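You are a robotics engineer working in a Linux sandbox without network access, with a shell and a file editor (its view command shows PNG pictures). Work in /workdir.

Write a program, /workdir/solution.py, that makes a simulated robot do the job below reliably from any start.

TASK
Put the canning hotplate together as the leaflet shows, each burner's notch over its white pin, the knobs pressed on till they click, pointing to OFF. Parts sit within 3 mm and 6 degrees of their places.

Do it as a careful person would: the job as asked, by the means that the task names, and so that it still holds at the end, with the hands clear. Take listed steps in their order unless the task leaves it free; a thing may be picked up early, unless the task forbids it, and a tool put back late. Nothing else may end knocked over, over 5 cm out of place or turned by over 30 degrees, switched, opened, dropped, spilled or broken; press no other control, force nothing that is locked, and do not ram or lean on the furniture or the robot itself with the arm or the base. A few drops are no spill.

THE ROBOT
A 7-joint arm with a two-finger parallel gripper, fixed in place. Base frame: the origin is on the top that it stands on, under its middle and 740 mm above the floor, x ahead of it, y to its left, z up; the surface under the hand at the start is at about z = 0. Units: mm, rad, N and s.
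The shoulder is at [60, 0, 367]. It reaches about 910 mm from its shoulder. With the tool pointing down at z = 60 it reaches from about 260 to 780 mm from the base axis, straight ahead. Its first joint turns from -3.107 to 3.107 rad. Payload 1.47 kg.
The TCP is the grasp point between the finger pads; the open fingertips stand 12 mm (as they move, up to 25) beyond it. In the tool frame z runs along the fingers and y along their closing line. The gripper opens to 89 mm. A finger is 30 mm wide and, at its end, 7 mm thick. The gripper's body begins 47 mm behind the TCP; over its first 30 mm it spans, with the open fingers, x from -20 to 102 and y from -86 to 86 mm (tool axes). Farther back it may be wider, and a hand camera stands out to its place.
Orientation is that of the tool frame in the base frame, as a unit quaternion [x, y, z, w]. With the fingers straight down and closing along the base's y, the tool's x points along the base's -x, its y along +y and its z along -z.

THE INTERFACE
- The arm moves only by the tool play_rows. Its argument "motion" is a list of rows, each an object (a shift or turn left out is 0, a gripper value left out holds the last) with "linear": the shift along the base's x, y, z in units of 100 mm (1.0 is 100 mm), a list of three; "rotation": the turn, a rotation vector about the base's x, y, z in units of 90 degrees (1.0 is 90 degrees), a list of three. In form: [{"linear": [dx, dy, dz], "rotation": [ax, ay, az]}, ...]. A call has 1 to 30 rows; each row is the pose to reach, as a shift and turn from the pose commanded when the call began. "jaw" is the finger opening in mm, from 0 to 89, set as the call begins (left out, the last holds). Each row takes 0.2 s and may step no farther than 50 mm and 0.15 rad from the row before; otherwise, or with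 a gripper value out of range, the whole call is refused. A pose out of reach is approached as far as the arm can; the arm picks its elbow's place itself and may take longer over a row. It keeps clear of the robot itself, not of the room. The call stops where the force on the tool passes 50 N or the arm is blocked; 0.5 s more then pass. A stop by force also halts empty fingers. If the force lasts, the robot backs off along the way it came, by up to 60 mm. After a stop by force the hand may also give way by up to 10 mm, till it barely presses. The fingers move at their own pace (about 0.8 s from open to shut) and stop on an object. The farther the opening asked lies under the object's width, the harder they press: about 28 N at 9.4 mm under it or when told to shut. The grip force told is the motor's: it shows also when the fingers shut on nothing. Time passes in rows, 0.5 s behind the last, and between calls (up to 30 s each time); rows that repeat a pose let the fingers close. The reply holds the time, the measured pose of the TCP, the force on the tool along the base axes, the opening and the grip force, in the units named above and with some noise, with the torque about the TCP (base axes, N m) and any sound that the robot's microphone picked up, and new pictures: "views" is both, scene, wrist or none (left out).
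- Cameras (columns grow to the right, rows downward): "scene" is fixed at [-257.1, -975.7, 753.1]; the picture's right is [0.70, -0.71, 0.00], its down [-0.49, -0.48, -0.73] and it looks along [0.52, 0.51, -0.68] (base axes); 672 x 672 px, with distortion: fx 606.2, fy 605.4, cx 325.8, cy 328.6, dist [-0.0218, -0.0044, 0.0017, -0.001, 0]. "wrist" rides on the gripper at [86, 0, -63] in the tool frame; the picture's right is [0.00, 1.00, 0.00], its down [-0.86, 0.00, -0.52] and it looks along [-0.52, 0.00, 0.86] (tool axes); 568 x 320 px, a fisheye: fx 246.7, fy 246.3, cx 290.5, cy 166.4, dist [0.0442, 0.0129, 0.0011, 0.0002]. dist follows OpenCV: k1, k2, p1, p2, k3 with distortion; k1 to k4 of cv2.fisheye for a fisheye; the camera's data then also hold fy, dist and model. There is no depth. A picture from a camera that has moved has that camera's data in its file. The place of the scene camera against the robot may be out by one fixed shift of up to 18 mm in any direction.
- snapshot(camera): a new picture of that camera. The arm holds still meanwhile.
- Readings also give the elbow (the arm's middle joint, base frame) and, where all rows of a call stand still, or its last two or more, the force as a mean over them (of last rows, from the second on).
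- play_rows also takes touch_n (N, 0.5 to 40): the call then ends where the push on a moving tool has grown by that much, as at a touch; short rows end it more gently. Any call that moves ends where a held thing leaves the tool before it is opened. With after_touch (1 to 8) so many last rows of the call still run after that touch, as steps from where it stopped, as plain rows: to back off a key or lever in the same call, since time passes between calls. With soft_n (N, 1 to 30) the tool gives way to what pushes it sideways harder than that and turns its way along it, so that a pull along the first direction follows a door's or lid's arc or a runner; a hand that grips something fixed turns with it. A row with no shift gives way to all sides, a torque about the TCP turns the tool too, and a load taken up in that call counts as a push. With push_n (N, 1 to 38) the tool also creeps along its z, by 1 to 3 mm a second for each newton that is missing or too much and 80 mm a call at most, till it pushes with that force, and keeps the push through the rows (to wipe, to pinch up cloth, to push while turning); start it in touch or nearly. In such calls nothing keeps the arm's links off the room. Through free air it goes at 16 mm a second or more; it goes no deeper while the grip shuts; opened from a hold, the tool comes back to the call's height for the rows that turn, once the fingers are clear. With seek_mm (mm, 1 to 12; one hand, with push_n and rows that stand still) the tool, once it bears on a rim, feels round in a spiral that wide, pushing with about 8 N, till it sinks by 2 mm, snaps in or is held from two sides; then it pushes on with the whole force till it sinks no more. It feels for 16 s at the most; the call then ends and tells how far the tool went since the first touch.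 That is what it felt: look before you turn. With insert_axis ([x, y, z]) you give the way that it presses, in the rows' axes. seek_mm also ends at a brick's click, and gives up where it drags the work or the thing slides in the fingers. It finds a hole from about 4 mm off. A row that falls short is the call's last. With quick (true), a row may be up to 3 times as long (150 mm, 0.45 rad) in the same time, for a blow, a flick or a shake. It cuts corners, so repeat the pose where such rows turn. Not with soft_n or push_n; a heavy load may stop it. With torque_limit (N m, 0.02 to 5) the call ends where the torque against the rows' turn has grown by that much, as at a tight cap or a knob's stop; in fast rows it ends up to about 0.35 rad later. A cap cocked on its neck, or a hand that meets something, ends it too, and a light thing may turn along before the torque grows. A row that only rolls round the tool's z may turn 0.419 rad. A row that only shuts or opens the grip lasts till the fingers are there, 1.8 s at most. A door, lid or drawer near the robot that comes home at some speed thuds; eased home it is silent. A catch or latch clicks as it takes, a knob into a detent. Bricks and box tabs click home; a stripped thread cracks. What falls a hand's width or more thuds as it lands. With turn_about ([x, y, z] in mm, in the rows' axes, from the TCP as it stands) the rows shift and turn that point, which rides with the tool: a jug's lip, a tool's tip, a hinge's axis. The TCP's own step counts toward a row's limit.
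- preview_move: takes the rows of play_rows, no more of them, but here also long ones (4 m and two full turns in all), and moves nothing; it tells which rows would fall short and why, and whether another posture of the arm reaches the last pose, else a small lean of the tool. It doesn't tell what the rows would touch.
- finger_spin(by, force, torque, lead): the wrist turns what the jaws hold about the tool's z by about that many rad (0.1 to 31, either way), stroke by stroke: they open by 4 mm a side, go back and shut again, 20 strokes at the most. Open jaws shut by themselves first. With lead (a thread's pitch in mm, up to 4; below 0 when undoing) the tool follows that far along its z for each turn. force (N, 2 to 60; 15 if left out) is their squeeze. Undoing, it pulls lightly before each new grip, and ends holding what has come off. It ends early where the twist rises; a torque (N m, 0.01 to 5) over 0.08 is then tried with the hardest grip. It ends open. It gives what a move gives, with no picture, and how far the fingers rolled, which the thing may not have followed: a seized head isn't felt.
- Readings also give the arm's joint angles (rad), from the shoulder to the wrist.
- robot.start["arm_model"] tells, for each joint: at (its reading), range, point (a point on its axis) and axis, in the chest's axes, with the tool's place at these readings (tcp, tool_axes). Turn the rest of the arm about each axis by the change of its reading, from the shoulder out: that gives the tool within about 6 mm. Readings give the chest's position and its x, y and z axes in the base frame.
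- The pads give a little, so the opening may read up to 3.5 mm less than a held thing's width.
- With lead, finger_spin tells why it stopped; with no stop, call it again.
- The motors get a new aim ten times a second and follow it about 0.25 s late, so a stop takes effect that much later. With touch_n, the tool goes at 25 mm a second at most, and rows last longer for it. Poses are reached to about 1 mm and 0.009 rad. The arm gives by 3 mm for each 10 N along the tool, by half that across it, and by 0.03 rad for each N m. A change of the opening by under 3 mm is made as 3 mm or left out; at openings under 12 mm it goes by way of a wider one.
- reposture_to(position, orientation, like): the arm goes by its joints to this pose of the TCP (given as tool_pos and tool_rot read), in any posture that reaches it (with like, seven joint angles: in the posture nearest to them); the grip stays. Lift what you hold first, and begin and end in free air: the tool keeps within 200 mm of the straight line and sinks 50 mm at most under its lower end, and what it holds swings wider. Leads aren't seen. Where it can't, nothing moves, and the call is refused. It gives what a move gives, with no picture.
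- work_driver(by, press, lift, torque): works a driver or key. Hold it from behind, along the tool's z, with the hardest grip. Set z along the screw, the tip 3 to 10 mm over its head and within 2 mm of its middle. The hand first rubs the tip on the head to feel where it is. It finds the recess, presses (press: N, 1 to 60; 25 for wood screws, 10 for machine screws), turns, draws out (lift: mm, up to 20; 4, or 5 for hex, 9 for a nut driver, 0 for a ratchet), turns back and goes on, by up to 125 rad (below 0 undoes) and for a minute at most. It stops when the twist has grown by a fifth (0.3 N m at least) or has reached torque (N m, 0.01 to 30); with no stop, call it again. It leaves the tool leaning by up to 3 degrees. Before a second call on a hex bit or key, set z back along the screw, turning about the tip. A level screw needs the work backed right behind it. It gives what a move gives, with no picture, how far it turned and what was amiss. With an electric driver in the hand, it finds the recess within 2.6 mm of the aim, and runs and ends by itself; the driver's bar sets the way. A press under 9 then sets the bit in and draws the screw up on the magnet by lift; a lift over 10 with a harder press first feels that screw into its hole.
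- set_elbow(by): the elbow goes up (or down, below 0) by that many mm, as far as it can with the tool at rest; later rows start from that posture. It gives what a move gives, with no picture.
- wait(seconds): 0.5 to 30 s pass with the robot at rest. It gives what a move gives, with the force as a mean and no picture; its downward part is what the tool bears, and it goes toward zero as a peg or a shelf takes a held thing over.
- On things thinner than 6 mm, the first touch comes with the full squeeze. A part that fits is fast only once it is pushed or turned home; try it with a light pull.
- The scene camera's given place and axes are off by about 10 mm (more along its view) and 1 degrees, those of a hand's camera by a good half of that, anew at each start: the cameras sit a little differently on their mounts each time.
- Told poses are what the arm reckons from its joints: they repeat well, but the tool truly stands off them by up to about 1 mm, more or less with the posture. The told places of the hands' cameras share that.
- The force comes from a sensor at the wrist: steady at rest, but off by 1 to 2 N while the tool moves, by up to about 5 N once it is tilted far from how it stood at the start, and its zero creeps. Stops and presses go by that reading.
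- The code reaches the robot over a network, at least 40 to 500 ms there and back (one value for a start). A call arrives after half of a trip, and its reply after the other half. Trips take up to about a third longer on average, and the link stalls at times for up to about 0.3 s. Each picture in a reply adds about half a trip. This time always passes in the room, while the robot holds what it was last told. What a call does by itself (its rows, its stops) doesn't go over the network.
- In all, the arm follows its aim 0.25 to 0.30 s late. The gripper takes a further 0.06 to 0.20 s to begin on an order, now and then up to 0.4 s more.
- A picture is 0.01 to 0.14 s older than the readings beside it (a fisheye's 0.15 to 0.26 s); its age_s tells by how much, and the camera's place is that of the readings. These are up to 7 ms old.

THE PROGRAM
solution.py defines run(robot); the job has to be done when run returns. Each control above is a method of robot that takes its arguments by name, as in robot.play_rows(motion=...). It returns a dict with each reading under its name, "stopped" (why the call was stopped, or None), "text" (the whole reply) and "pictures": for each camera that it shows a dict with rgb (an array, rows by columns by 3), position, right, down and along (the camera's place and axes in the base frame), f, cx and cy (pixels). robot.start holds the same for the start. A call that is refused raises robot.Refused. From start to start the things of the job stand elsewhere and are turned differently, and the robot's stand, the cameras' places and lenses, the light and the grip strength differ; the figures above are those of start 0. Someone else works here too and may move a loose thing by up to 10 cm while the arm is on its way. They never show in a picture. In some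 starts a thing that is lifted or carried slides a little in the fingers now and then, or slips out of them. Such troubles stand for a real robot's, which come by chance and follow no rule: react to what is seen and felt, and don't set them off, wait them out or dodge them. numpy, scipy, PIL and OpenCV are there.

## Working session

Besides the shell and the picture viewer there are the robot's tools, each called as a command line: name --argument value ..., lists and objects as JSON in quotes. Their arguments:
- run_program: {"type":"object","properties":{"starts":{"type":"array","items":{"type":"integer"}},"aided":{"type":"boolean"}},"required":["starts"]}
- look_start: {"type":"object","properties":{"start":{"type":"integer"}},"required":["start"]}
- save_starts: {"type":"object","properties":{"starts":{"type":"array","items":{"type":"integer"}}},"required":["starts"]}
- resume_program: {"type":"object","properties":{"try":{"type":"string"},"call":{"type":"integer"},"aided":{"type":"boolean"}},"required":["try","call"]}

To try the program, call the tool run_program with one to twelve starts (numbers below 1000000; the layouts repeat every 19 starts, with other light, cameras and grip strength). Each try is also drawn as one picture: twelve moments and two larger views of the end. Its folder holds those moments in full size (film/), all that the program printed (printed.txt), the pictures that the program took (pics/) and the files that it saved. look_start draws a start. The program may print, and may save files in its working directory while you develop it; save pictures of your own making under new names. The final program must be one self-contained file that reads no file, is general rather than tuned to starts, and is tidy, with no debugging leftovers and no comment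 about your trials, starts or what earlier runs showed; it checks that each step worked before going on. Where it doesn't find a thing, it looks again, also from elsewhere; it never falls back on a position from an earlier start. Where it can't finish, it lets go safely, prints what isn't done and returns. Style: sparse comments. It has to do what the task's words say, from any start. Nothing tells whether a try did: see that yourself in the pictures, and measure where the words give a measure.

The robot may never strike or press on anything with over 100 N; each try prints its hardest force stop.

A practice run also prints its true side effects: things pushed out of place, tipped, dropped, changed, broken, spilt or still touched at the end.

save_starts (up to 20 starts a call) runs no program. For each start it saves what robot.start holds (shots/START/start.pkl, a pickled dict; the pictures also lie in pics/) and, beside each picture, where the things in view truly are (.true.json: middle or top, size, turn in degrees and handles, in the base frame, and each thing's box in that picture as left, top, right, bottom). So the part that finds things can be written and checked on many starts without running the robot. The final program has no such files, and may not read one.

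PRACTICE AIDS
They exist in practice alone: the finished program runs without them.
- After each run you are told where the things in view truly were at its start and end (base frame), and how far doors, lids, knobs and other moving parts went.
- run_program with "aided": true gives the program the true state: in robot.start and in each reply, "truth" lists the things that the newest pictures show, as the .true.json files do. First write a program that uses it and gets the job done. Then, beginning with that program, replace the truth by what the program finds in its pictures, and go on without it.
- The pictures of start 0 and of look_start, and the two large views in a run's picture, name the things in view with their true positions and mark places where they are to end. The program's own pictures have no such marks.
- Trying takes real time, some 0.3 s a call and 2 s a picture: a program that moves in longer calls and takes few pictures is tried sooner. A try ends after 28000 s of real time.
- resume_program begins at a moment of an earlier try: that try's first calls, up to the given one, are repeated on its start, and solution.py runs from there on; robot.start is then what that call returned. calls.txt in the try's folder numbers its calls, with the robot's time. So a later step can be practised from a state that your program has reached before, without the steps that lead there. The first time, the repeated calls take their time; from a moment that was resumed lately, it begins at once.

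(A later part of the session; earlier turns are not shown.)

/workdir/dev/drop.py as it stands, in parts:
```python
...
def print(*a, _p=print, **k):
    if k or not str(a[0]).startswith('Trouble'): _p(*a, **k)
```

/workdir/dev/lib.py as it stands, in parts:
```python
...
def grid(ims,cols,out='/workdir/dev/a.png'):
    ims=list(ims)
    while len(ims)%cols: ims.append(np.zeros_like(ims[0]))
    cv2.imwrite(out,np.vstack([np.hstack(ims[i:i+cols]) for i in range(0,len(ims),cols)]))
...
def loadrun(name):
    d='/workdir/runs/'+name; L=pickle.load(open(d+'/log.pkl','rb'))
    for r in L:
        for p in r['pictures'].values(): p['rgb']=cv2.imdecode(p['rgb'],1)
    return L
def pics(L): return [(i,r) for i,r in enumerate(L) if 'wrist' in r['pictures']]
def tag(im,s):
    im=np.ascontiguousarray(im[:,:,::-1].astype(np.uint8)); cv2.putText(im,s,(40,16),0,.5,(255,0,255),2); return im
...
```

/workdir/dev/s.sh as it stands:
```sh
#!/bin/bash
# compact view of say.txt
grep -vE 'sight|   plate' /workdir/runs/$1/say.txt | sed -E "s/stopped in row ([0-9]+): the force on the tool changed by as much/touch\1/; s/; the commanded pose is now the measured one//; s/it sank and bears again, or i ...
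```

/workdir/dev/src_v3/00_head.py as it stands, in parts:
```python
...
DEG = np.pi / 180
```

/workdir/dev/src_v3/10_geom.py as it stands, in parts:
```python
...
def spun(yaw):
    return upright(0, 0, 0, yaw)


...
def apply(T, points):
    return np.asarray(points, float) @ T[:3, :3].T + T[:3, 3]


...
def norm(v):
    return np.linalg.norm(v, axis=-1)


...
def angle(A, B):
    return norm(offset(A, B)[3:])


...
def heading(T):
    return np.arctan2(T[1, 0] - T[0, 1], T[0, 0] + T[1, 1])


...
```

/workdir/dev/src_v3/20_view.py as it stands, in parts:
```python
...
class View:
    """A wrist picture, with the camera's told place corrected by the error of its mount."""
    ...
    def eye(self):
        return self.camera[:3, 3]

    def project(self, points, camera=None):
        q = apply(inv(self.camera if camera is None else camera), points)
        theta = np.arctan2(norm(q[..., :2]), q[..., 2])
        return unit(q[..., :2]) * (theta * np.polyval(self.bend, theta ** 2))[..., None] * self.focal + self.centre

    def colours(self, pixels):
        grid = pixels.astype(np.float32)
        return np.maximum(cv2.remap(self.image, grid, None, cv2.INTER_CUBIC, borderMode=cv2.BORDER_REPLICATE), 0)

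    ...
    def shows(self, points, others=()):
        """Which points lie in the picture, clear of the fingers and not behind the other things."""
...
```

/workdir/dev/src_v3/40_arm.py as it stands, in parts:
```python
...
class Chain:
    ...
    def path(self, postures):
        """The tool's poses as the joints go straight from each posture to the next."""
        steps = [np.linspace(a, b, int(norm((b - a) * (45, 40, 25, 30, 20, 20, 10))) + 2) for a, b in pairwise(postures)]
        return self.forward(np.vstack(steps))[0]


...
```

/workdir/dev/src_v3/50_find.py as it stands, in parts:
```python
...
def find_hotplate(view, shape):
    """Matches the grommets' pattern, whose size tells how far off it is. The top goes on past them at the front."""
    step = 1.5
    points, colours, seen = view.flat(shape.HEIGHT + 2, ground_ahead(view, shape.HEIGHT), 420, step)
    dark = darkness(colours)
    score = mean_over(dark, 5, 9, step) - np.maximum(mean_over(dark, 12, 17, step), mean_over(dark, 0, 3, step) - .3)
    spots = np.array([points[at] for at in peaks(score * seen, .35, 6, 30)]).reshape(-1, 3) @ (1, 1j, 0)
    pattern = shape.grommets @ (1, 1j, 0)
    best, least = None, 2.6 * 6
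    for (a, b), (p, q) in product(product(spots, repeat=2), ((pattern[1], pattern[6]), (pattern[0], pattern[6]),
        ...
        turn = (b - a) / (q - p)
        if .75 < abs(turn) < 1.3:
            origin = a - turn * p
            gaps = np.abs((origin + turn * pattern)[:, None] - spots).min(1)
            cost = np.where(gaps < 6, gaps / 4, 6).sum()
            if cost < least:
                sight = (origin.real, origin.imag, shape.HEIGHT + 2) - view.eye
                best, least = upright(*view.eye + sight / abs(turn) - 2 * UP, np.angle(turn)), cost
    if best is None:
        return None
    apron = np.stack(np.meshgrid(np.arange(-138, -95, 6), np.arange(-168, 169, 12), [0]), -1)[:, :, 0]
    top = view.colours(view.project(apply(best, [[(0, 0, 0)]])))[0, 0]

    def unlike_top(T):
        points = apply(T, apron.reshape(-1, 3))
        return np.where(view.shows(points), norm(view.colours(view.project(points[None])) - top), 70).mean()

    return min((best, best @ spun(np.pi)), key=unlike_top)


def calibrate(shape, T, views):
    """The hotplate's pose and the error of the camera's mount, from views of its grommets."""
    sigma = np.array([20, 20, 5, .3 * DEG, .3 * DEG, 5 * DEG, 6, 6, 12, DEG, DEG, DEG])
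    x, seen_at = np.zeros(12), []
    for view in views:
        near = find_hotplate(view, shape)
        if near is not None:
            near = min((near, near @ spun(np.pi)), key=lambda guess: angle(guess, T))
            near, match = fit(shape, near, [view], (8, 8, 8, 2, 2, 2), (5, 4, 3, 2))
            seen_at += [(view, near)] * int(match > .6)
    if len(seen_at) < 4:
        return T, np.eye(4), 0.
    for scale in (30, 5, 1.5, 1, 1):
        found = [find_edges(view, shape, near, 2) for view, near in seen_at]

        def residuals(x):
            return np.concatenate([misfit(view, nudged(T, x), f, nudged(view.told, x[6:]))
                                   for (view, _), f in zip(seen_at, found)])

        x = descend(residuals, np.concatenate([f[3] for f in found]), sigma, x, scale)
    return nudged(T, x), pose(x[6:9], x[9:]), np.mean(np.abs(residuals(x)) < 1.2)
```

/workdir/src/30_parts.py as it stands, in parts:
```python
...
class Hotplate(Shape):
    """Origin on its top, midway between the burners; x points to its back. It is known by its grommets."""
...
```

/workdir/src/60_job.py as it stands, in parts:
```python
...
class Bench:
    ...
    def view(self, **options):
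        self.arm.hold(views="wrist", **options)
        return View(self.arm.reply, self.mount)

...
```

run_program --starts '[66,67,68,69,70,71,72,73]' --aided true

```text
start 66: the program ran to its end; ended at 1038 s after 500 calls; force stops 0; side effects: none; picture: runs/033_start66/film.png
truly, at the start (base frame, mm): canning hotplate middle [270.0, -330.0, 40.0], turned -90.0 degrees; drip ring middle [187.0, 55.0, 16.0], turned -90.0 degrees; large burner head middle [285.0, -580.0, 19.0], turned -125.0 degrees; large burner cap middle [385.0, -96.0, 16.0], turned -1.0 degrees; pan support middle [397.0, 71.0, 28.0], turned -78.0 degrees; drip ring middle [202.0, -727.0, 16.0], turned -159.0 degrees; small burner head middle [264.0, -102.0, 19.0], turned -131.0 degrees; small burner cap middle [387.0, -593.0, 16.0], turned -46.0 degrees; pan support middle [374.0, -722.0, 28.0], turned -179.0 degrees; canning hotplate knob middle [180.0, -80.0, 21.0], turned -50.0 degrees; canning hotplate knob middle [199.0, -574.0, 21.0], turned 135.0 degrees; canning hotplate leaflet middle [530.0, -330.0, 133.0], turned -90.0 degrees; burner board middle [275.0, 5.0, 4.0], turned -90.0 degrees
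truly, at the end (base frame, mm): canning hotplate middle [270.0, -330.0, 40.0], turned -90.0 degrees; drip ring middle [290.0, -246.0, 66.0], turned -157.0 degrees; large burner cap middle [290.0, -244.0, 84.0], turned -3.0 degrees; pan support middle [290.0, -244.0, 82.0], turned 180.0 degrees; drip ring middle [291.0, -416.0, 66.0], turned -149.0 degrees; small burner head middle [290.0, -416.0, 71.0], turned -91.0 degrees; small burner cap middle [290.0, -416.0, 84.0], turned -107.0 degrees; pan support middle [290.0, -416.0, 82.0], turned -90.0 degrees; canning hotplate knob middle [179.0, -244.0, 73.0], turned -91.0 degrees; canning hotplate knob middle [179.0, -416.0, 73.0], turned -89.0 degrees; canning hotplate leaflet middle [530.0, -330.0, 133.0], turned -90.0 degrees; burner board middle [275.0, 5.0, 4.0], turned -90.0 degrees
calls 497 real 2391 cpu 197 sim 1038.0

start 67: the program ran to its end; ended at 1370 s after 666 calls; force stops 0; side effects: none; picture: runs/033_start67/film.png
truly, at the start (base frame, mm): canning hotplate middle [270.0, -330.0, 40.0], turned -90.0 degrees; drip ring middle [187.0, 55.0, 16.0], turned -90.0 degrees; large burner head middle [237.0, -570.0, 19.0], turned 161.0 degrees; large burner cap middle [395.0, -65.0, 16.0], turned 82.0 degrees; pan support middle [364.0, 102.0, 28.0], turned -76.0 degrees; drip ring middle [145.0, -752.0, 16.0], turned 126.0 degrees; small burner head middle [285.0, -80.0, 19.0], turned -55.0 degrees; small burner cap middle [351.0, -600.0, 16.0], turned -79.0 degrees; pan support middle [397.0, -745.0, 28.0], turned -129.0 degrees; canning hotplate knob middle [180.0, -80.0, 21.0], turned -50.0 degrees; canning hotplate knob middle [75.0, -591.0, 13.0], turned -168.0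 degrees
truly, at the end (base frame, mm): canning hotplate middle [270.0, -330.0, 40.0], turned -90.0 degrees; drip ring middle [290.0, -243.0, 66.0], turned -152.0 degrees; large burner cap middle [289.0, -244.0, 84.0], turned 15.0 degrees; pan support middle [290.0, -245.0, 82.0], turned -90.0 degrees; drip ring middle [290.0, -417.0, 66.0], turned 140.0 degrees; small burner head middle [290.0, -416.0, 71.0], turned -91.0 degrees; small burner cap middle [290.0, -417.0, 84.0], turned -79.0 degrees; pan support middle [290.0, -416.0, 82.0], turned -90.0 degrees; canning hotplate knob middle [179.0, -244.0, 73.0], turned -91.0 degrees; canning hotplate knob middle [154.0, -586.0, 19.0], turned 106.0 degrees; canning hotplate leaflet middle [530.0, -330.0, 133.0], turned -90.0 degrees; burner board middle [275.0, 5.0, 4.0], turned -90.0 degrees
GIVEUP knob right
calls 656 real 2689 cpu 210 sim 1370.2

start 68: the program ran to its end; ended at 1714 s after 778 calls; force stops 0; side effects: pan support was dropped, not set down; drip bowl was dropped, not set down; pan support was dropped, not set down; picture: runs/033_start68/film.png
truly, at the start (base frame, mm): canning hotplate middle [270.0, -330.0, 40.0], turned -90.0 degrees; drip ring middle [187.0, 55.0, 16.0], turned -90.0 degrees; large burner head middle [274.0, -590.0, 19.0], turned -122.0 degrees; large burner cap middle [380.0, -80.0, 16.0], turned -90.0 degrees; pan support middle [425.0, 61.0, 28.0], turned 77.0 degrees; drip ring middle [152.0, -720.0, 16.0], turned 75.0 degrees; small burner head middle [311.0, -113.0, 19.0], turned 3.0 degrees; small burner cap middle [369.0, -585.0, 16.0], turned -87.0 degrees; pan support middle [420.0, -698.0, 28.0], turned 4.0 degrees; canning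 hotplate knob middle [256.0, -82.0, 21.0], turned 9.0 degrees; canning hotplate knob middle [169.0, -595.0, 21.0], turned -127.0 degrees; canning hotplate leaflet middle [535.0, -321.0, 133.0], turned -90.0 degrees
truly, at the end (base frame, mm): canning hotplate middle [270.0, -330.0, 40.0], turned -90.0 degrees; drip ring middle [289.0, -244.0, 66.0], turned -169.0 degrees; large burner head middle [290.0, -245.0, 71.0], turned -90.0 degrees; large burner cap middle [289.0, -245.0, 84.0], turned -134.0 degrees; pan support middle [290.0, -244.0, 82.0], turned 0.0 degrees; drip ring middle [290.0, -417.0, 66.0], turned 102.0 degrees; small burner head middle [290.0, -416.0, 71.0], turned -91.0 degrees; small burner cap middle [290.0, -536.0, 9.0], turned -34.0 degrees; pan support middle [290.0, -416.0, 82.0], turned 90.0 degrees; canning hotplate knob middle [179.0, -416.0, 73.0], turned -90.0 degrees; canning hotplate knob middle [179.0, -244.0, 73.0], turned -90.0 degrees; canning hotplate leaflet middle [540.0, -309.0, 133.0], turned -89.0 degrees; burner board middle [275.0, 5.0, 4.0], turned -90.0 degrees
GIVEUP large burner head left
GIVEUP small burner cap right
calls 762 real 3266 cpu 365 sim 1713.9

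start 69: the program ran to its end; ended at 2841 s after 1485 calls; force stops 3, the hardest at 55 N; side effects: none; picture: runs/033_start69/film.png
truly, at the start (base frame, mm): canning hotplate middle [332.0, -187.0, 40.0], turned -91.0 degrees; drip ring middle [237.0, 205.0, 16.0], turned -90.0 degrees; large burner head middle [335.0, -430.0, 19.0], turned -125.0 degrees; large burner cap middle [430.0, 70.0, 16.0], turned -90.0 degrees; pan support middle [484.0, 214.0, 28.0], turned -95.0 degrees; drip ring middle [183.0, -576.0, 16.0], turned 48.0 degrees; small burner head middle [335.0, 70.0, 19.0], turned -55.0 degrees; small burner cap middle [430.0, -430.0, 16.0], turned -90.0 degrees; pan support middle [438.0, -589.0, 28.0], turned -121.0 degrees; canning hotplate knob middle [230.0, 70.0, 21.0], turned -50.0 degrees; canning hotplate knob middle [222.0, -438.0, 21.0], turned 157.0 degrees; burner board middle [325.0, 155.0, 4.0], turned -90.0 degrees; canning hotplate leaflet middle [585.0, -157.0, 133.0], turned -91.0 degrees; yellow napkin middle [599.0, 270.0, 21.0], its own corners [[640.0, 370.0, 4.0], [588.0, 291.0, 1.0], [573.0, 170.0, 1.0], [623.0, 297.0, 48.0]], 16% lying open
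truly, at the end (base frame, mm): canning hotplate middle [328.0, -185.0, 40.0], turned -90.0 degrees; drip ring middle [346.0, -99.0, 66.0], turned -157.0 degrees; large burner head middle [347.0, -410.0, 19.0], turned 178.0 degrees; large burner cap middle [432.0, 55.0, 16.0], turned -92.0 degrees; pan support middle [347.0, -99.0, 82.0], turned -180.0 degrees; drip ring middle [348.0, -271.0, 66.0], turned 81.0 degrees; small burner head middle [347.0, -99.0, 71.0], turned 94.0 degrees; small burner cap middle [346.0, -99.0, 84.0], turned 63.0 degrees; pan support middle [348.0, -271.0, 82.0], turned -90.0 degrees; canning hotplate knob middle [413.0, 364.0, 11.0], turned -174.0 degrees; canning hotplate knob middle [213.0, -478.0, 21.0], turned -175.0 degrees
GIVEUP large burner head left
GIVEUP knob left
Not done: the knob on the right
calls 1483 real 7744 cpu 254 sim 2841.0

start 70: the program ran to its end; ended at 1325 s after 539 calls; force stops 0; side effects: none; picture: runs/033_start70/film.png
truly, at the start (base frame, mm): canning hotplate middle [278.0, -233.0, 40.0], turned -91.0 degrees; drip ring middle [187.0, 155.0, 16.0], turned -90.0 degrees; large burner head middle [285.0, -480.0, 19.0], turned -125.0 degrees; large burner cap middle [407.0, 31.0, 16.0], turned 9.0 degrees; pan support middle [367.0, 207.0, 28.0], turned 47.0 degrees; drip ring middle [180.0, -607.0, 16.0], turned 81.0 degrees; small burner head middle [285.0, 20.0, 19.0], turned -55.0 degrees; small burner cap middle [380.0, -480.0, 16.0], turned -90.0 degrees; pan support middle [374.0, -653.0, 28.0], turned -108.0 degrees; canning hotplate knob middle [180.0, 20.0, 21.0], turned -50.0 degrees; canning hotplate knob middle [161.0, -504.0, 21.0], turned 33.0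 degrees; canning hotplate leaflet middle [530.0, -230.0, 133.0], turned -90.0 degrees; second burner board middle [275.0, -565.0, 4.0], turned -90.0 degrees
truly, at the end (base frame, mm): canning hotplate middle [278.0, -233.0, 40.0], turned -91.0 degrees; drip ring middle [299.0, -148.0, 66.0], turned -166.0 degrees; large burner head middle [300.0, -147.0, 71.0], turned -92.0 degrees; large burner cap middle [300.0, -147.0, 84.0], turned 5.0 degrees; pan support middle [339.0, 67.0, 32.0], turned -4.0 degrees; drip ring middle [296.0, -319.0, 66.0], turned 108.0 degrees; small burner head middle [296.0, -319.0, 71.0], turned -92.0 degrees; small burner cap middle [296.0, -319.0, 84.0], turned -84.0 degrees; pan support middle [296.0, -319.0, 82.0], turned -91.0 degrees; canning hotplate knob middle [189.0, -145.0, 73.0], turned -92.0 degrees; canning hotplate knob middle [185.0, -317.0, 73.0], turned -91.0 degrees; canning hotplate leaflet middle [530.0, -230.0, 133.0], turned -90.0 degrees; second burner board middle [275.0, -565.0, 4.0], turned -90.0 degrees; burner board middle [275.0, 105.0, 4.0], turned -90.0 degrees
GIVEUP pan support left
calls 538 real 2769 cpu 320 sim 1324.4

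start 71: the program ran to its end; ended at 1495 s after 707 calls; force stops 0; side effects: none; picture: runs/033_start71/film.png
truly, at the start (base frame, mm): canning hotplate middle [270.0, -330.0, 40.0], turned -90.0 degrees; drip ring middle [187.0, 55.0, 16.0], turned -90.0 degrees; large burner head middle [279.0, -568.0, 19.0], turned 75.0 degrees; large burner cap middle [359.0, -78.0, 16.0], turned -117.0 degrees; pan support middle [401.0, 65.0, 28.0], turned -18.0 degrees; drip ring middle [172.0, -708.0, 16.0], turned -126.0 degrees; small burner head middle [274.0, -69.0, 19.0], turned -106.0 degrees; small burner cap middle [415.0, -599.0, 16.0], turned 159.0 degrees; pan support middle [413.0, -740.0, 28.0], turned 131.0 degrees; canning hotplate knob middle [180.0, -80.0, 21.0], turned -50.0 degrees; canning hotplate knob middle [116.0, -585.0, 18.0], turned 128.0 degrees; canning hotplate leaflet middle [530.0, -330.0, 133.0], turned -90.0 degrees
truly, at the end (base frame, mm): canning hotplate middle [270.0, -330.0, 40.0], turned -90.0 degrees; drip ring middle [289.0, -244.0, 66.0], turned -162.0 degrees; large burner head middle [290.0, -244.0, 71.0], turned -90.0 degrees; large burner cap middle [290.0, -243.0, 84.0], turned -166.0 degrees; pan support middle [291.0, -244.0, 82.0], turned -90.0 degrees; drip ring middle [289.0, -417.0, 66.0], turned -127.0 degrees; small burner head middle [290.0, -416.0, 81.0], turned 93.0 degrees; small burner cap middle [347.0, -544.0, 16.0], turned -30.0 degrees; pan support middle [290.0, -415.0, 82.0], turned 180.0 degrees; canning hotplate knob middle [179.0, -244.0, 73.0], turned -91.0 degrees; canning hotplate knob middle [179.0, -416.0, 73.0], turned -90.0 degrees; canning hotplate leaflet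 middle [530.0, -330.0, 133.0], turned -90.0 degrees; burner board middle [275.0, 5.0, 4.0], turned -90.0 degrees
GIVEUP small burner cap right
calls 706 real 3103 cpu 217 sim 1495.0

start 72: the program ran to its end; ended at 1301 s after 623 calls; force stops 0; side effects: none; picture: runs/033_start72/film.png
truly, at the start (base frame, mm): canning hotplate middle [274.0, -334.0, 40.0], turned -89.0 degrees; drip ring middle [187.0, 55.0, 16.0], turned -90.0 degrees; large burner head middle [271.0, -606.0, 19.0], turned -151.0 degrees; large burner cap middle [383.0, -64.0, 16.0], turned -76.0 degrees; pan support middle [365.0, 126.0, 28.0], turned -168.0 degrees; drip ring middle [115.0, -695.0, 15.0], turned -4.0 degrees; small burner head middle [289.0, -108.0, 19.0], turned 70.0 degrees; small burner cap middle [379.0, -564.0, 16.0], turned -89.0 degrees; pan support middle [388.0, -755.0, 28.0], turned -39.0 degrees; canning hotplate knob middle [180.0, -80.0, 21.0], turned -50.0 degrees; canning hotplate knob middle [67.0, -567.0, 13.0], turned 38.0 degrees; second burner board middle [275.0, -665.0, 4.0], turned -90.0 degrees
truly, at the end (base frame, mm): canning hotplate middle [274.0, -334.0, 40.0], turned -89.0 degrees; drip ring middle [294.0, -249.0, 66.0], turned -164.0 degrees; large burner head middle [293.0, -248.0, 71.0], turned -89.0 degrees; large burner cap middle [292.0, -248.0, 84.0], turned -75.0 degrees; pan support middle [294.0, -249.0, 82.0], turned 90.0 degrees; drip ring middle [296.0, -420.0, 66.0], turned 31.0 degrees; small burner head middle [296.0, -421.0, 71.0], turned -89.0 degrees; small burner cap middle [475.0, -617.0, 8.0], turned -163.0 degrees; pan support middle [388.0, -755.0, 28.0], turned -39.0 degrees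; canning hotplate knob middle [182.0, -249.0, 73.0], turned -89.0 degrees; canning hotplate knob middle [184.0, -421.0, 73.0], turned -89.0 degrees; canning hotplate leaflet middle [530.0, -330.0, 133.0], turned -90.0 degrees; burner board middle [275.0, 5.0, 4.0], turned -90.0 degrees
GIVEUP small burner cap right
GIVEUP pan support right
calls 621 real 2684 cpu 279 sim 1300.8

start 73: the program ran to its end; ended at 963 s after 483 calls; force stops 0; side effects: none; picture: runs/033_start73/film.png
truly, at the start (base frame, mm): canning hotplate middle [270.0, -330.0, 40.0], turned -90.0 degrees; drip ring middle [187.0, 55.0, 16.0], turned -90.0 degrees; large burner head middle [276.0, -562.0, 19.0], turned 25.0 degrees; large burner cap middle [408.0, -21.0, 16.0], turned -103.0 degrees; pan support middle [412.0, 118.0, 28.0], turned 161.0 degrees; drip ring middle [207.0, -716.0, 16.0], turned 0.0 degrees; small burner head middle [260.0, -65.0, 19.0], turned 149.0 degrees; small burner cap middle [359.0, -586.0, 16.0], turned 26.0 degrees; pan support middle [390.0, -743.0, 28.0], turned -141.0 degrees; canning hotplate knob middle [180.0, -80.0, 21.0], turned -50.0 degrees; canning hotplate knob middle [180.0, -580.0, 21.0], turned -130.0 degrees
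truly, at the end (base frame, mm): canning hotplate middle [270.0, -330.0, 40.0], turned -90.0 degrees; drip ring middle [289.0, -244.0, 66.0], turned -168.0 degrees; large burner cap middle [290.0, -244.0, 84.0], turned 109.0 degrees; pan support middle [290.0, -244.0, 82.0], turned 90.0 degrees; drip ring middle [290.0, -415.0, 66.0], turned 13.0 degrees; small burner head middle [290.0, -416.0, 71.0], turned -91.0 degrees; small burner cap middle [290.0, -416.0, 84.0], turned 19.0 degrees; pan support middle [290.0, -416.0, 82.0], turned -90.0 degrees; canning hotplate knob middle [179.0, -244.0, 73.0], turned -91.0 degrees; canning hotplate knob middle [179.0, -416.0, 73.0], turned -90.0 degrees; canning hotplate leaflet middle [530.0, -344.0, 133.0], turned -90.0 degrees; burner board middle [275.0, 5.0, 4.0], turned -90.0 degrees
calls 482 real 2193 cpu 174 sim 962.9
```

```bash
cd /workdir; for s in 66 67 68 69 70 71 72 73; do echo == $s; dev/s.sh 033_start$s 150 | grep -E 'DONE|GIVEUP' | sed -E 's/^\[([0-9]+) t[0-9]+\] /\1:/; s/burner //; s/DONE //; s/drip //; s/pan //' | tr '\n' ';'; echo; done
```

```text
== 66
63:ring left 2;101:ring right 2;129:large head left 2;147:small head right 1;195:large cap left 2;284:small cap right 4;334:support left 2;382:support right 2;429:knob left 2;485:knob right 3;
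== 67
63:ring left 2;103:ring right 2;143:large head left 2;194:small head right 2;263:large cap left 3;308:small cap right 2;357:support left 2;402:support right 2;448:knob left 2;646:GIVEUP knob right;
== 68
66:ring left 2;105:ring right 2;146:large head left 2;205:small head right 3;491:GIVEUP large head left;552:GIVEUP small cap right;582:support left 2;634:support right 2;725:knob left 4;751:knob right 1;
== 69
60:ring left 2;101:ring right 2;404:GIVEUP large head left;468:small head right 3;536:small cap right 3;580:support left 2;624:support right 2;1119:GIVEUP knob left;
== 70
41:ring left 1;80:ring right 2;121:large head left 2;164:small head right 2;213:large cap left 2;254:small cap right 2;378:GIVEUP support left;427:support right 2;474:knob left 2;522:knob right 2;
== 71
60:ring left 2;99:ring right 2;141:large head left 2;182:small head right 2;230:large cap left 2;482:GIVEUP small cap right;532:support left 2;579:support right 2;624:knob left 2;693:knob right 3;
== 72
61:ring left 2;111:ring right 3;155:large head left 2;214:small head right 3;242:large cap left 1;379:GIVEUP small cap right;428:support left 2;462:GIVEUP support right;509:knob left 2;609:knob right 4;
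== 73
62:ring left 2;86:ring right 2;132:large head left 2;178:small head right 2;239:large cap left 2;281:small cap right 2;330:support left 2;377:support right 2;424:knob left 2;470:knob right 2;
```

```bash
cd /workdir; f(){ dev/s.sh 033_start$1 170 | awk -v a=$2 -v b=$3 '{n=substr($1,2)+0} n>=a && n<=b' | grep -vE 'SWING None|   press| press \[|fits' ; }; declare -f f > dev/f.sh; dev/s.sh 033_start69 170 | grep -E 'DROP|TROUBLE|study|righting|release|GIVEUP|DONE|plate \[|REVIEW|stopped' | head -70
```

```text
[16 t29] plate [351.9 -186.8 58.1] [0.0, -0.0, 179.34] [1.3 5.7 -1.7] 1.0
[36 t73] DROP drip ring [311.7 -423.8 114.5] [([237.0, 205.0, 16.0], 0), ([299.0, -431.0, 31.0], 17)]
[36 t73] TROUBLE the drip ring slipped out of the fingers
[46 t97] study drip ring [301.1 -429.9 24.] tilt 17 m 0.91 ERR [-0.3 1.1 0.7] tilt 17
[60 t125] DONE drip ring left 2
[75 t153] DROP drip ring [354. -93.8 109.2] [([364.0, -102.0, 78.0], 14), ([350.0, -273.0, 66.0], 0)]
[75 t153] TROUBLE the drip ring slipped out of the fingers
[88 t176] study drip ring [362.9 -101.8 71.1] tilt 14 m 0.77 ERR [0.8 0.8 0.9] tilt 14
[101 t201] DONE drip ring right 2
[114 t224] DROP large burner head [352.2 -344. 102.] [([344.0, -410.0, 19.0], 180)]
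[114 t224] TROUBLE the large burner head slipped out of the fingers
[129 t250] study large burner head [344.3 -409.3 -1.7] tilt 0 m 0.91 ERR [0.4 0.7 -9.7] tilt 180 yaw -179.9
[166 t302] TROUBLE the large burner head has slid too far in the fingers
[185 t338] study large burner head [344.5 -409.4 -1.6] tilt 0 m 0.93 ERR [-0.4 0.6 -9.6] tilt 180 yaw -177.4
[216 t392] TROUBLE the large burner head could not be lined up
[235 t426] study large burner head [345.6 -409.8 -1.6] tilt 0 m 0.88 ERR [0.6 0.1 -9.6] tilt 180 yaw -178.0
[281 t495] TROUBLE the large burner head has slid too far in the fingers
[300 t532] study large burner head [345.8 -409.8 -1.6] tilt 0 m 0.94 ERR [-0.1 0.2 -9.6] tilt 180 yaw -177.7
[334 t582] TROUBLE the large burner head has slid too far in the fingers
[353 t615] study large burner head [346.6 -409.8 -1.6] tilt 0 m 0.89 ERR [0.5 0.3 -9.6] tilt 180 yaw -176.1
[394 t673] TROUBLE the large burner head has slid too far in the fingers
[404 t690] GIVEUP large burner head left
[417 t711] DROP small burner head [342.1 55.4 100.5] [([348.0, 68.0, 22.0], 38)]
[417 t711] TROUBLE the small burner head slipped out of the fingers
[437 t748] study small burner head [345.4 62.6 14.] tilt 37 m 0.95 ERR [0.7 0.3 0.7] tilt 38 yaw 177.7
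[437 t748] righting lean 18 -> -16 tilt 6 drop 0 cost 0.0 0.1 0.1 [237.2 205.3 8.4]
[445 t769] release [0.1 -0.4 -0.5 -0. 0. 0.] [-0.4, 0.0, -0.3] ERR [-0.2 -0.3 0.8] tilt 7 yaw 179.9
[447 t772] TROUBLE the small burner head lay so that it could not be fitted
[453 t785] study small burner head [235.6 206.1 8.1] tilt 0 m 0.90 ERR [0.6 0.1 0.1] tilt 0 yaw 0.3
[468 t815] DONE small burner head right 3
[481 t836] DROP small burner cap [363.5 -113.7 115.] [([344.0, -148.0, 81.0], 168)]
[481 t836] TROUBLE the small burner cap slipped out of the fingers
[500 t870] study small burner cap [345.1 -146.6 88.6] tilt 169 m 0.77 ERR [0.6 0. -0.3] tilt 168
[500 t870] righting lean 29 -> 80 tilt 61 drop 17 cost 2.5 12.2 1.2 [182.9 -575.6 8.8]
[511 t895] release [-0.1 -0.3 -0.1 0. -0. -0.] [0.3, 0.2, -0.8] ERR [0. -0.3 0.6] tilt 61
[513 t898] TROUBLE the small burner cap lay so that it could not be fitted
[522 t911] study small burner cap [188. -577.4 8.5] tilt 0 m 0.95 ERR [-0.1 0.6 0.5] tilt 0
[536 t935] DONE small burner cap right 3
[549 t962] DROP pan support [419.1 -426. 159.5] [([485.0, 214.0, 28.0], 4), ([411.0, -411.0, 56.0], 23)]
[549 t962] TROUBLE the pan support slipped out of the fingers
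[564 t1002] study pan support [401.4 -408.7 33.9] tilt 23 m 0.93 ERR [-0.4 0.2 0.] tilt 23 yaw -0.4
[580 t1034] DONE pan support left 2
[595 t1061] DROP pan support [356.2 -99.7 135.6] [([364.0, -100.0, 85.0], 2), ([352.0, -274.0, 82.0], 0)]
[595 t1061] TROUBLE the pan support slipped out of the fingers
[609 t1097] study pan support [364.4 -98.8 60.2] tilt 2 m 0.90 ERR [0.4 0.3 -0.8] tilt 2 yaw -0.4
[624 t1127] DONE pan support right 2
[627 t1132] TROUBLE the knob lay so that it could not be fitted
[633 t1143] study knob [222. -437.7 7.9] tilt 1 m 1.00 ERR [-0. 0.5 -0.1] tilt 0 yaw 1.3
[633 t1143] righting lean 0 -> 0 tilt 1 drop 0 cost 3.8 3.8 0.0 [182.9 -575.6 8.8]
[641 t1160] DROP knob [211.9 -477.2 26.2] [([230.0, 70.0, 21.0], 0), ([212.0, -478.0, 21.0], 0)]
[641 t1160] TROUBLE the knob slipped out of the fingers
[659 t1192] study knob [212.1 -477.3 7.9] tilt 0 m 0.98 ERR [0. 0.8 -0.1] tilt 0 yaw 0.2
[753 t1382] TROUBLE the knob would not go home
[776 t1423] study knob [212.6 -477.3 8.3] tilt 0 m 0.98 ERR [0.5 0.7 0.3] tilt 0 yaw 0.1
[868 t1611] TROUBLE the knob would not go home
[891 t1652] study knob [212.6 -477.7 8.1] tilt 0 m 0.98 ERR [0.6 0.3 0.1] tilt 0 yaw -0.1
[971 t1825] press [-0.3 0.1 1.8] [457.6 -275.6 34.2] stopped in row 2: the force on the tool passed its limit at 50 N (the readings are from after the stop)
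[995 t1853] TROUBLE the knob would not go home
[1018 t1893] study knob [212.9 -477.8 8.1] tilt 0 m 0.98 ERR [-0.2 0.2 0.1] tilt 0 yaw -0.5
[1107 t2078] TROUBLE the knob would not go home
[1119 t2097] GIVEUP knob left
[1133 t2123] DROP knob [285.2 82. 104.] [([307.0, 49.0, 19.0], 118), ([213.0, -478.0, 21.0], 0)]
[1133 t2123] TROUBLE the knob slipped out of the fingers
[1151 t2154] study knob [297.5 54.7 25.8] tilt 118 m 0.94 ERR [0.5 0. 0.8] tilt 118 yaw -178.8
[1151 t2154] righting lean 14 -> 72 tilt 36 drop 7 cost 0.1 4.4 0.8 [483.2 214.4 4.2]
[1167 t2213] TROUBLE the knob slipped out of the fingers
[1193 t2268] study knob [213.2 -477.2 8.2] tilt 0 m 0.97 ERR [0.2 0.8 0.2] tilt 0 yaw -0.1
[1276 t2446] TROUBLE the knob would not go home
[1300 t2490] study knob [213.7 -476.7 8.4] tilt 6 m 0.68 ERR [-0.5 0.2 0.3] tilt 0 yaw -160.1
[1319 t2547] press [-0.4 -0.2 1.5] [461.9 -102.7 34.4] stopped in row 2: the force on the tool passed its limit at 50 N (the readings are from after the stop)
```

```bash
cd /workdir/dev; cat lib.py | head -60; cat sh.py; python3 sh.py 033_start69 0 17 | cut -c1-170 | grep -n 'views\|wrist' | head
```

```text
import glob, pickle, sys, numpy as np, cv2
def source(upto='99'):
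    return ''.join(open(f).read() for f in sorted(glob.glob('/workdir/src/*.py')) if f.split('/')[-1][:2] <= upto)
exec(compile(source(), 'all', 'exec'))
np.set_printoptions(precision=2, suppress=True, linewidth=200)
M17 = pose([1.53,3.4,-.52], np.radians([.59,-.37,-.07]))
def rd(path): return pickle.load(open('/workdir/runs/'+path+'.pkl','rb'))
def overlay(view, shape, T, size=480, half=None, reach=2, others=(), gamma=.8, label=''):
    f = find_edges(view, shape, T, reach, others)
    allp = view.project(apply(T, shape.edges(apply(inv(T), view.eye))[0]))
    allp = allp[view.framed(allp,0)] if view.framed(allp,0).any() else np.array([[284,160.]])
    c = (allp.min(0)+allp.max(0))/2; half = half or (allp.max(0)-allp.min(0)).max()/2+12
    k = size/(2*half); A = np.array([[k,0,size/2-k*c[0]],[0,k,size/2-k*c[1]]])
    im = cv2.warpAffine(view.image, A, (size,size), flags=cv2.INTER_CUBIC)
    im = np.ascontiguousarray((255*(np.clip(im,0,255)/255)**gamma).astype(np.uint8)[:,:,::-1])
    if len(f[0]):
        px = view.project(apply(T,f[0])); r = misfit(view,T,f)
        for p,n,e,s in zip(px,f[1],r,f[3]):
            q = (A@np.r_[p,1]*16).astype(int)
            cv2.circle(im,tuple(map(int,q)),20,(0,255,0) if abs(e)<1.2 and s>.3 else (0,0,255),-1,cv2.LINE_AA,4)
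    cv2.putText(im,label,(4,16),0,.5,(255,0,255),2)
    return im
def grid(ims,cols,out='/workdir/dev/a.png'):
    ims=list(ims)
    while len(ims)%cols: ims.append(np.zeros_like(ims[0]))
    cv2.imwrite(out,np.vstack([np.hstack(ims[i:i+cols]) for i in range(0,len(ims),cols)]))
def loadlog(run):
    d=sorted(glob.glob(f'/workdir/runs/{int(run):03d}_*'))[0]; L=pickle.load(open(d+'/log.pkl','rb'))
    for r in L:
        for p in r['pictures'].values(): p['rgb']=cv2.imdecode(p['rgb'],1)
    return d,L
def loadrun(name):
    d='/workdir/runs/'+name; L=pickle.load(open(d+'/log.pkl','rb'))
    for r in L:
        for p in r['pictures'].values(): p['rgb']=cv2.imdecode(p['rgb'],1)
    return L
def pics(L): return [(i,r) for i,r in enumerate(L) if 'wrist' in r['pictures']]
def tag(im,s):
    im=np.ascontiguousarray(im[:,:,::-1].astype(np.uint8)); cv2.putText(im,s,(40,16),0,.5,(255,0,255),2); return im
import os
SH={'drip ring':Ring(),'large burner head':Head('large',28),'small burner head':Head('small',22),'large burner cap':Cap('large',29),'small burner cap':Cap('small',23),'pan support':Support(),'canning hotplate knob':Knob()}
def survey_sets():
    H=Hotplate()
    for n in sorted(os.listdir('/workdir/runs')):
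        if n[:3] not in ('009','010') or n in ('010_start8','010_start22'): continue
        L=loadrun(n); P=pics(L); plate,mount=pickle.load(open(f'/workdir/runs/{n}/cal.pkl','rb'))
        yield n,plate,[View(r,mount) for i,r in P[-(2 if n[:3]=='009' else 4):]],[t for t in L[0]['truth'] if t['name'] in SH]
def calof(name):
    f=f'/workdir/runs/{name}/cal2.pkl'
    if not os.path.exists(f):
        P=pics(loadrun(name)); H=Hotplate()
        k=[i for i in range(1,8) if find_hotplate(View(P[i][1],np.eye(4)),H) is not None][0]
        pickle.dump(calibrate(H,find_hotplate(View(P[k][1],np.eye(4)),H),[View(r,np.eye(4)) for i,r in P[k+1:k+7]])[:2],open(f,'wb'))
    return pickle.load(open(f,'rb'))
def true_T(r,shape,near):
    t=min([t for t in r['truth'] if shape.name in t['name']],key=lambda t:norm(np.array(t['centre'])-near))
    return upright(*t['centre'][:2],t['centre'][2]-shape.height/2,(t['yaw']+(-90 if 'head' in t['name'] else 90))*DEG),t
from lib import *
L=loadrun(sys.argv[1]); C=Chain(L[0]); a,b=int(sys.argv[2]),int(sys.argv[3])
std = ('t','tool_pos','tool_rot','ft_force','wrist_torque','width','grasp_force','joint angles','elbow','chest position','chest axes',"joints allow a turn about the tool's z of",'truth')
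for i,r in list(enumerate(L))[a:b]:
    if 'tool_pos' not in r: print(i,r['call'],r.get('text')); continue
    T=tool_pose(r); j,m=C.solve([T]); p=[0,norm((T[:3,3]-C.base)[:2]),0,0,0,0,C.roll(T)]
    print(i,r['call'][:5],len(r['kw'].get('motion',[])),T[:3,3].round(),'r',round(p[1]),'lean',round(180-tilt(T)/DEG),'roll',round(p[6]/DEG),'j',np.array(r['joint angles']).round(2),'ik',j[0][[0,2,4]].round(1),'w',r['width'],r['ft_force'],[l[:110] for l in r['text'].split('\n') if l.split(':')[0] not in std and 'pict' not in l and '.png' not in l])
```

```bash
cd /workdir/dev; cat > g1.py <<'E'
from lib import *
L=loadrun('033_start69'); P=pics(L); H=Hotplate()
ims=[]
for i,r in P[1:9]:
    v=View(r,np.eye(4)); T=find_hotplate(v,H); print(i, None if T is None else (T[:3,3], heading(T)/DEG))
    ims.append(tag(v.image,str(i)))
grid(ims[:6],2)
E
python3 g1.py
```

```text
3 (array([ 359.99, -183.33,   56.42]), np.float64(179.23886896091807))
6 (array([ 358.37, -188.44,   53.85]), np.float64(-0.812651594253756))
8 (array([ 352.06, -179.43,   54.72]), np.float64(-0.8126515942537369))
10 (array([ 351.05, -183.87,   50.78]), np.float64(-0.6842036856128356))
12 (array([ 354.64, -185.98,   50.46]), np.float64(-0.9380082970781818))
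14 None
16 (array([ 352.78, -189.72,   51.07]), np.float64(-0.7505567963642811))
20 (array([ 359.14, -186.48,   55.83]), np.float64(-0.724205834165869))
```

View /workdir/dev/a.png

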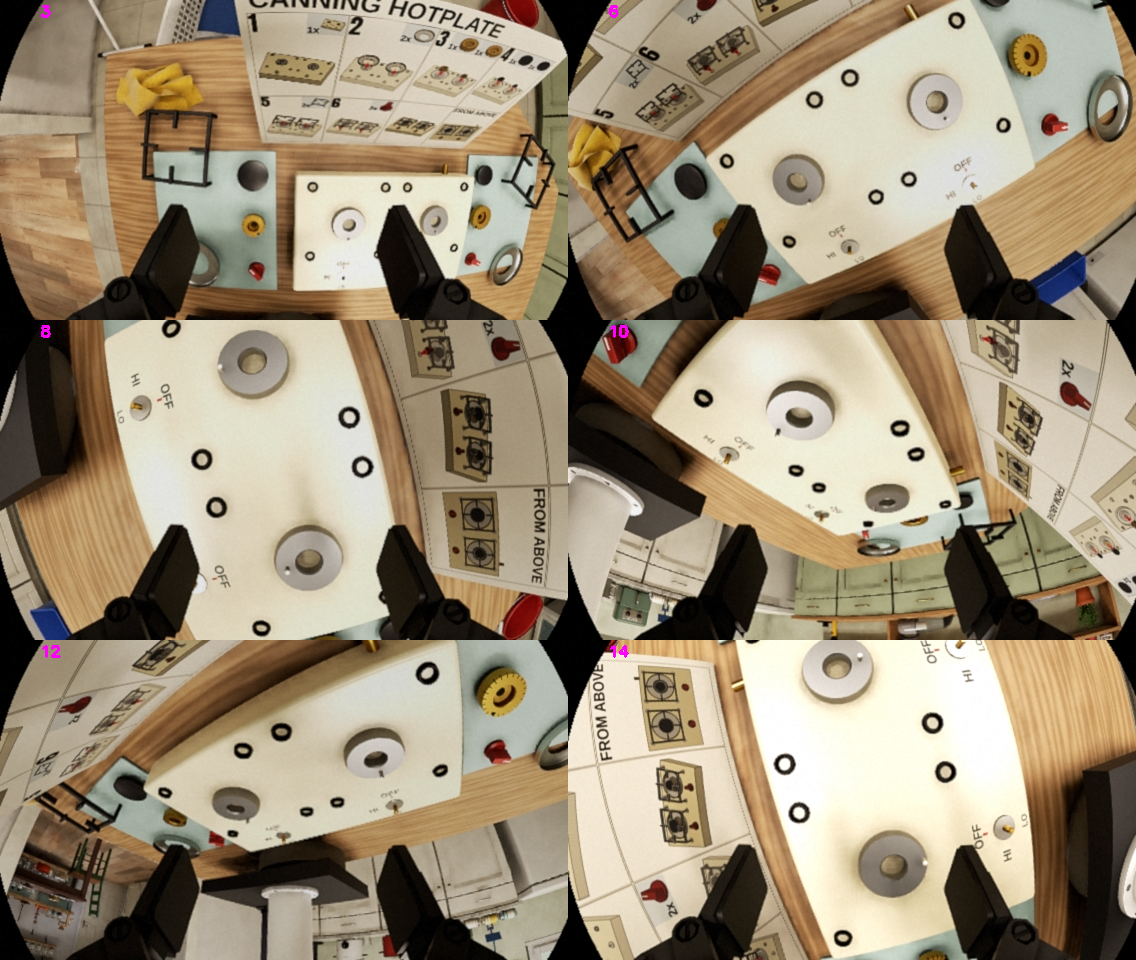

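```bash
cd /workdir; python3 - <<'E'
def sub(f, a, b):
    s=open(f).read(); assert s.count(a)==1, (f,a); open(f,'w').write(s.replace(a,b))
F='src/50_find.py'
s=open(F).read()
a=s.index("    apron = np.stack"); b=s.index("def calibrate")
s=s[:a]+'''    return None if best is None else facing(view, best)


def facing(view, T):
    """The hotplate's pose turned the right way round: at the front its top goes on past the grommets."""
    def strip(xs):
        points = apply(T, list(product(xs, range(-168, 169, 8), [0])))
        return view.colours(view.project(points[None]))[0][view.shows(points)]

    top, front, back = strip((-78, -70, 70, 78)), strip(range(-138, -95, 6)), strip(range(138, 95, -6))
    if not len(top):
        return None
    unlike = [np.r_[norm(side - np.median(top, 0)), [70] * 20].mean() for side in (front, back)]
    return T @ spun(np.pi * np.argmin(unlike))


'''+s[b:]
s=s.replace("    if best is None:\n        return None\n    return None if","    return None if")
s=s.replace('''"""Matches the grommets' pattern, whose size tells how far off it is. The top goes on past them at the front."""''','''"""Matches the grommets' pattern, whose size tells how far off it is."""''')
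s=s.replace('''        if near is not None:
            near = min((near, near @ spun(np.pi)), key=lambda guess: angle(guess, T))
''','''        if near is not None and angle(near, T) < 20 * DEG:
''')
open(F,'w').write(s)
E
cd dev; cat > g2.py <<'E'
from lib import *
H=Hotplate(); bad=0; n=0; mar=[]
for name in sorted(os.listdir('/workdir/runs')):
    if name[:3] not in ('020','023','031','032','033') or not os.path.exists(f'/workdir/runs/{name}/log.pkl'): continue
    L=loadrun(name); P=pics(L); out=''
    for i,r in P[1:8]+P[-1:]:
        v=View(r,np.eye(4)); T=find_hotplate(v,H)
        out+='.' if T is None else ('+' if abs(heading(T))<.3 else 'X')
    print(name[4:],out,end=' | ')
E
python3 g2.py
```

```text
start21 +++++++. | start22 +++++++. | start24 +++++++. | start25 .++++++. | start26 +++++++. | start29 .++++++. | start30 ++++++++ | start31 +++++++. | start32 .++++++. | start37 +++++++. | start38 +++++++. | start39 .+.++++. | start40 +++++++. | start41 +++++++. | start42 +++++++. | start43 +++++++. | start44 ++++.++. | start45 +++++++. | start52 ++++++++ | start53 ++++++++ | start54 ++++++++ | start55 ++++++++ | start56 +++++++. | start57 .++++++. | start58 +++++++. | start59 +++++++. | start60 .++++++. | start61 +++++++. | start62 +++++++. | start63 +++++++. | start64 .++++++. | start65 +++++++. | start66 .++++++. | start67 +++++++. | start68 +++++++. | start69 +++++.+. | start70 ++++++++ | start71 +++++++. | start72 ++++++++ | start73 +++++++. | 
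```

```bash
cd /workdir; g(){ echo "== $1"; dev/s.sh 033_start$1 ${4:-170} | awk -v a=$2 -v b=$3 '{n=substr($1,2)+0} n>=a && n<=b' | grep -E 'DROP|TROUBLE|study|righting|release|GIVEUP|DONE|REVIEW|stopped|plan|fits' | head -${5:-14}; }; declare -f g > dev/f.sh; g 67 449 646 170 24; g 70 255 378; g 72 243 462 170 40 | sed -n '1,10p;30,40p'
```

```text
== 67
[452 t937] plan knob cost 1.5 = 0.0 + 0.0 + 1.4 rolls 12 74 lean 0
[462 t956] DROP knob [150.6 -491.2 105.] [([179.0, -244.0, 73.0], 0), ([154.0, -586.0, 19.0], 118)]
[462 t956] TROUBLE the knob slipped out of the fingers
[479 t989] fits [(118, 0.77, 0.77), (117, 0.96, 0.96), (117, 0.96, 0.96), (117, 0.96, 0.96)]
[479 t989] study knob [158.3 -597.7 25.8] tilt 117 m 0.96 ERR [0.9 -0.6 0.9] tilt 118 yaw 1.0
[479 t989] righting lean 14 -> 72 tilt 35 drop 7 cost 0.2 4.4 0.1 [145.2 -752.5 8.3]
[489 t1018] TROUBLE the knob could not be carried (the arm was blocked)
[514 t1067] fits [(117, 0.77, 0.77), (117, 0.95, 0.95), (118, 0.95, 0.95), (117, 0.95, 0.95)]
[514 t1067] study knob [158.2 -598. 25.5] tilt 117 m 0.95 ERR [0.9 0. 0.6] tilt 118 yaw 0.1
[514 t1067] righting lean 14 -> 72 tilt 35 drop 7 cost 0.2 4.4 0.1 [145.2 -752.5 8.3]
[524 t1094] TROUBLE the knob could not be carried (the arm was blocked)
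[549 t1142] fits [(117, 0.95, 0.95), (117, 0.78, 0.78), (117, 0.94, 0.94), (117, 0.94, 0.94)]
[549 t1142] study knob [158.2 -597.5 25.7] tilt 117 m 0.95 ERR [0.7 -0.4 0.8] tilt 118 yaw 2.0
[549 t1142] righting lean 14 -> 72 tilt 35 drop 7 cost 0.2 4.4 0.1 [145.2 -752.5 8.3]
[559 t1169] TROUBLE the knob could not be carried (the arm was blocked)
[584 t1219] fits [(117, 0.96, 0.96), (117, 0.78, 0.78), (116, 0.95, 0.95), (116, 0.95, 0.95)]
[584 t1219] study knob [158.3 -597.2 25.4] tilt 117 m 0.96 ERR [0.9 -0.1 0.6] tilt 118 yaw 3.0
[584 t1219] righting lean 14 -> 72 tilt 35 drop 7 cost 0.2 4.4 0.1 [145.2 -752.5 8.3]
[594 t1246] TROUBLE the knob could not be carried (the arm was blocked)
[620 t1296] fits [(118, 0.78, 0.78), (118, 0.97, 0.97), (118, 0.95, 0.95), (116, 0.96, 0.96)]
[620 t1296] study knob [157.8 -597. 26.2] tilt 118 m 0.97 ERR [0.6 -1. 1.1] tilt 118 yaw 1.7
[620 t1296] righting lean 14 -> 72 tilt 36 drop 7 cost 0.2 4.5 0.1 [145.2 -752.5 8.3]
[630 t1323] TROUBLE the knob could not be carried (the arm was blocked (hand on something outside))
[646 t1356] GIVEUP knob right
== 70
[258 t558] plan pan support cost 0.7 = 0.4 + 0.0 + 0.2 rolls 11 26 lean 10
[269 t583] DROP pan support [322.1 -75.3 163.1] [([339.0, 67.0, 32.0], 180), ([374.0, -653.0, 28.0], 4)]
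[269 t583] TROUBLE the pan support slipped out of the fingers
[288 t655] fits [(0, 0.67, 0.67), (0, 0.67, 0.67), (0, 0.67, 0.67), (0, 0.67, 0.67)]
[288 t655] study pan support [338.2 67.5 -13.5] tilt 0 m 0.67 ERR [-0.8 0.6 -21.5] tilt 180 yaw -0.1
[288 t655] plan pan support cost 0.7 = 0.4 + 0.0 + 0.2 rolls -15 -53 lean 10
[298 t678] TROUBLE the pan support was not gripped
[308 t728] fits [(0, 0.66, 0.66), (0, 0.66, 0.66), (0, 0.66, 0.66), (0, 0.66, 0.66)]
[308 t728] study pan support [338.1 67.6 -13.7] tilt 0 m 0.66 ERR [-0.9 0.7 -21.7] tilt 180 yaw -0.1
[308 t728] plan pan support cost 0.7 = 0.4 + 0.0 + 0.2 rolls -15 -53 lean 10
[318 t751] TROUBLE the pan support was not gripped
[328 t803] fits [(0, 0.66, 0.66), (0, 0.66, 0.66), (0, 0.66, 0.66), (0, 0.66, 0.66)]
[328 t803] study pan support [338.2 67.6 -13.4] tilt 0 m 0.66 ERR [-0.7 0.7 -21.4] tilt 180 yaw -0.1
[328 t803] plan pan support cost 0.7 = 0.4 + 0.0 + 0.2 rolls -15 -53 lean 10
== 72
[245 t512] plan small burner cap cost 0.7 = 0.2 + 0.0 + 0.4 rolls 16 47 lean 12
[258 t532] DROP small burner cap [355.9 -518.9 115.2] [([475.0, -617.0, 8.0], 180)]
[258 t532] TROUBLE the small burner cap slipped out of the fingers
[293 t602] TROUBLE the small burner cap was not found
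[316 t650] TROUBLE the small burner cap was not found
[342 t704] TROUBLE the small burner cap was not found
[367 t757] TROUBLE the small burner cap was not found
[379 t782] TROUBLE the small burner cap was not found
[379 t782] GIVEUP small burner cap right
[450 t960] plan pan support cost inf = 2.2 + inf + inf rolls 116 56 lean 40
[450 t960] TROUBLE the pan support lay so that it could not be fitted
[456 t982] fits [(4, 0.97, 0.97), (4, 0.97, 0.97), (4, 0.97, 0.97), (4, 0.97, 0.97)]
[456 t982] study pan support [386.5 -753.8 3.2] tilt 4 m 0.97 ERR [-0.3 0.2 -0.9] tilt 4 yaw -0.0
[456 t982] plan pan support cost inf = 2.2 + inf + inf rolls 116 56 lean 40
[456 t982] TROUBLE the pan support lay so that it could not be fitted
[462 t1004] fits [(4, 0.96, 0.96), (4, 0.96, 0.96), (4, 0.97, 0.97), (4, 0.97, 0.97)]
[462 t1004] study pan support [386.4 -753.9 3.2] tilt 4 m 0.96 ERR [-0.4 0.1 -0.9] tilt 4 yaw -0.0
[462 t1004] plan pan support cost inf = 2.2 + inf + inf rolls 116 56 lean 40
[462 t1004] TROUBLE the pan support lay so that it could not be fitted
[462 t1004] GIVEUP pan support right
```

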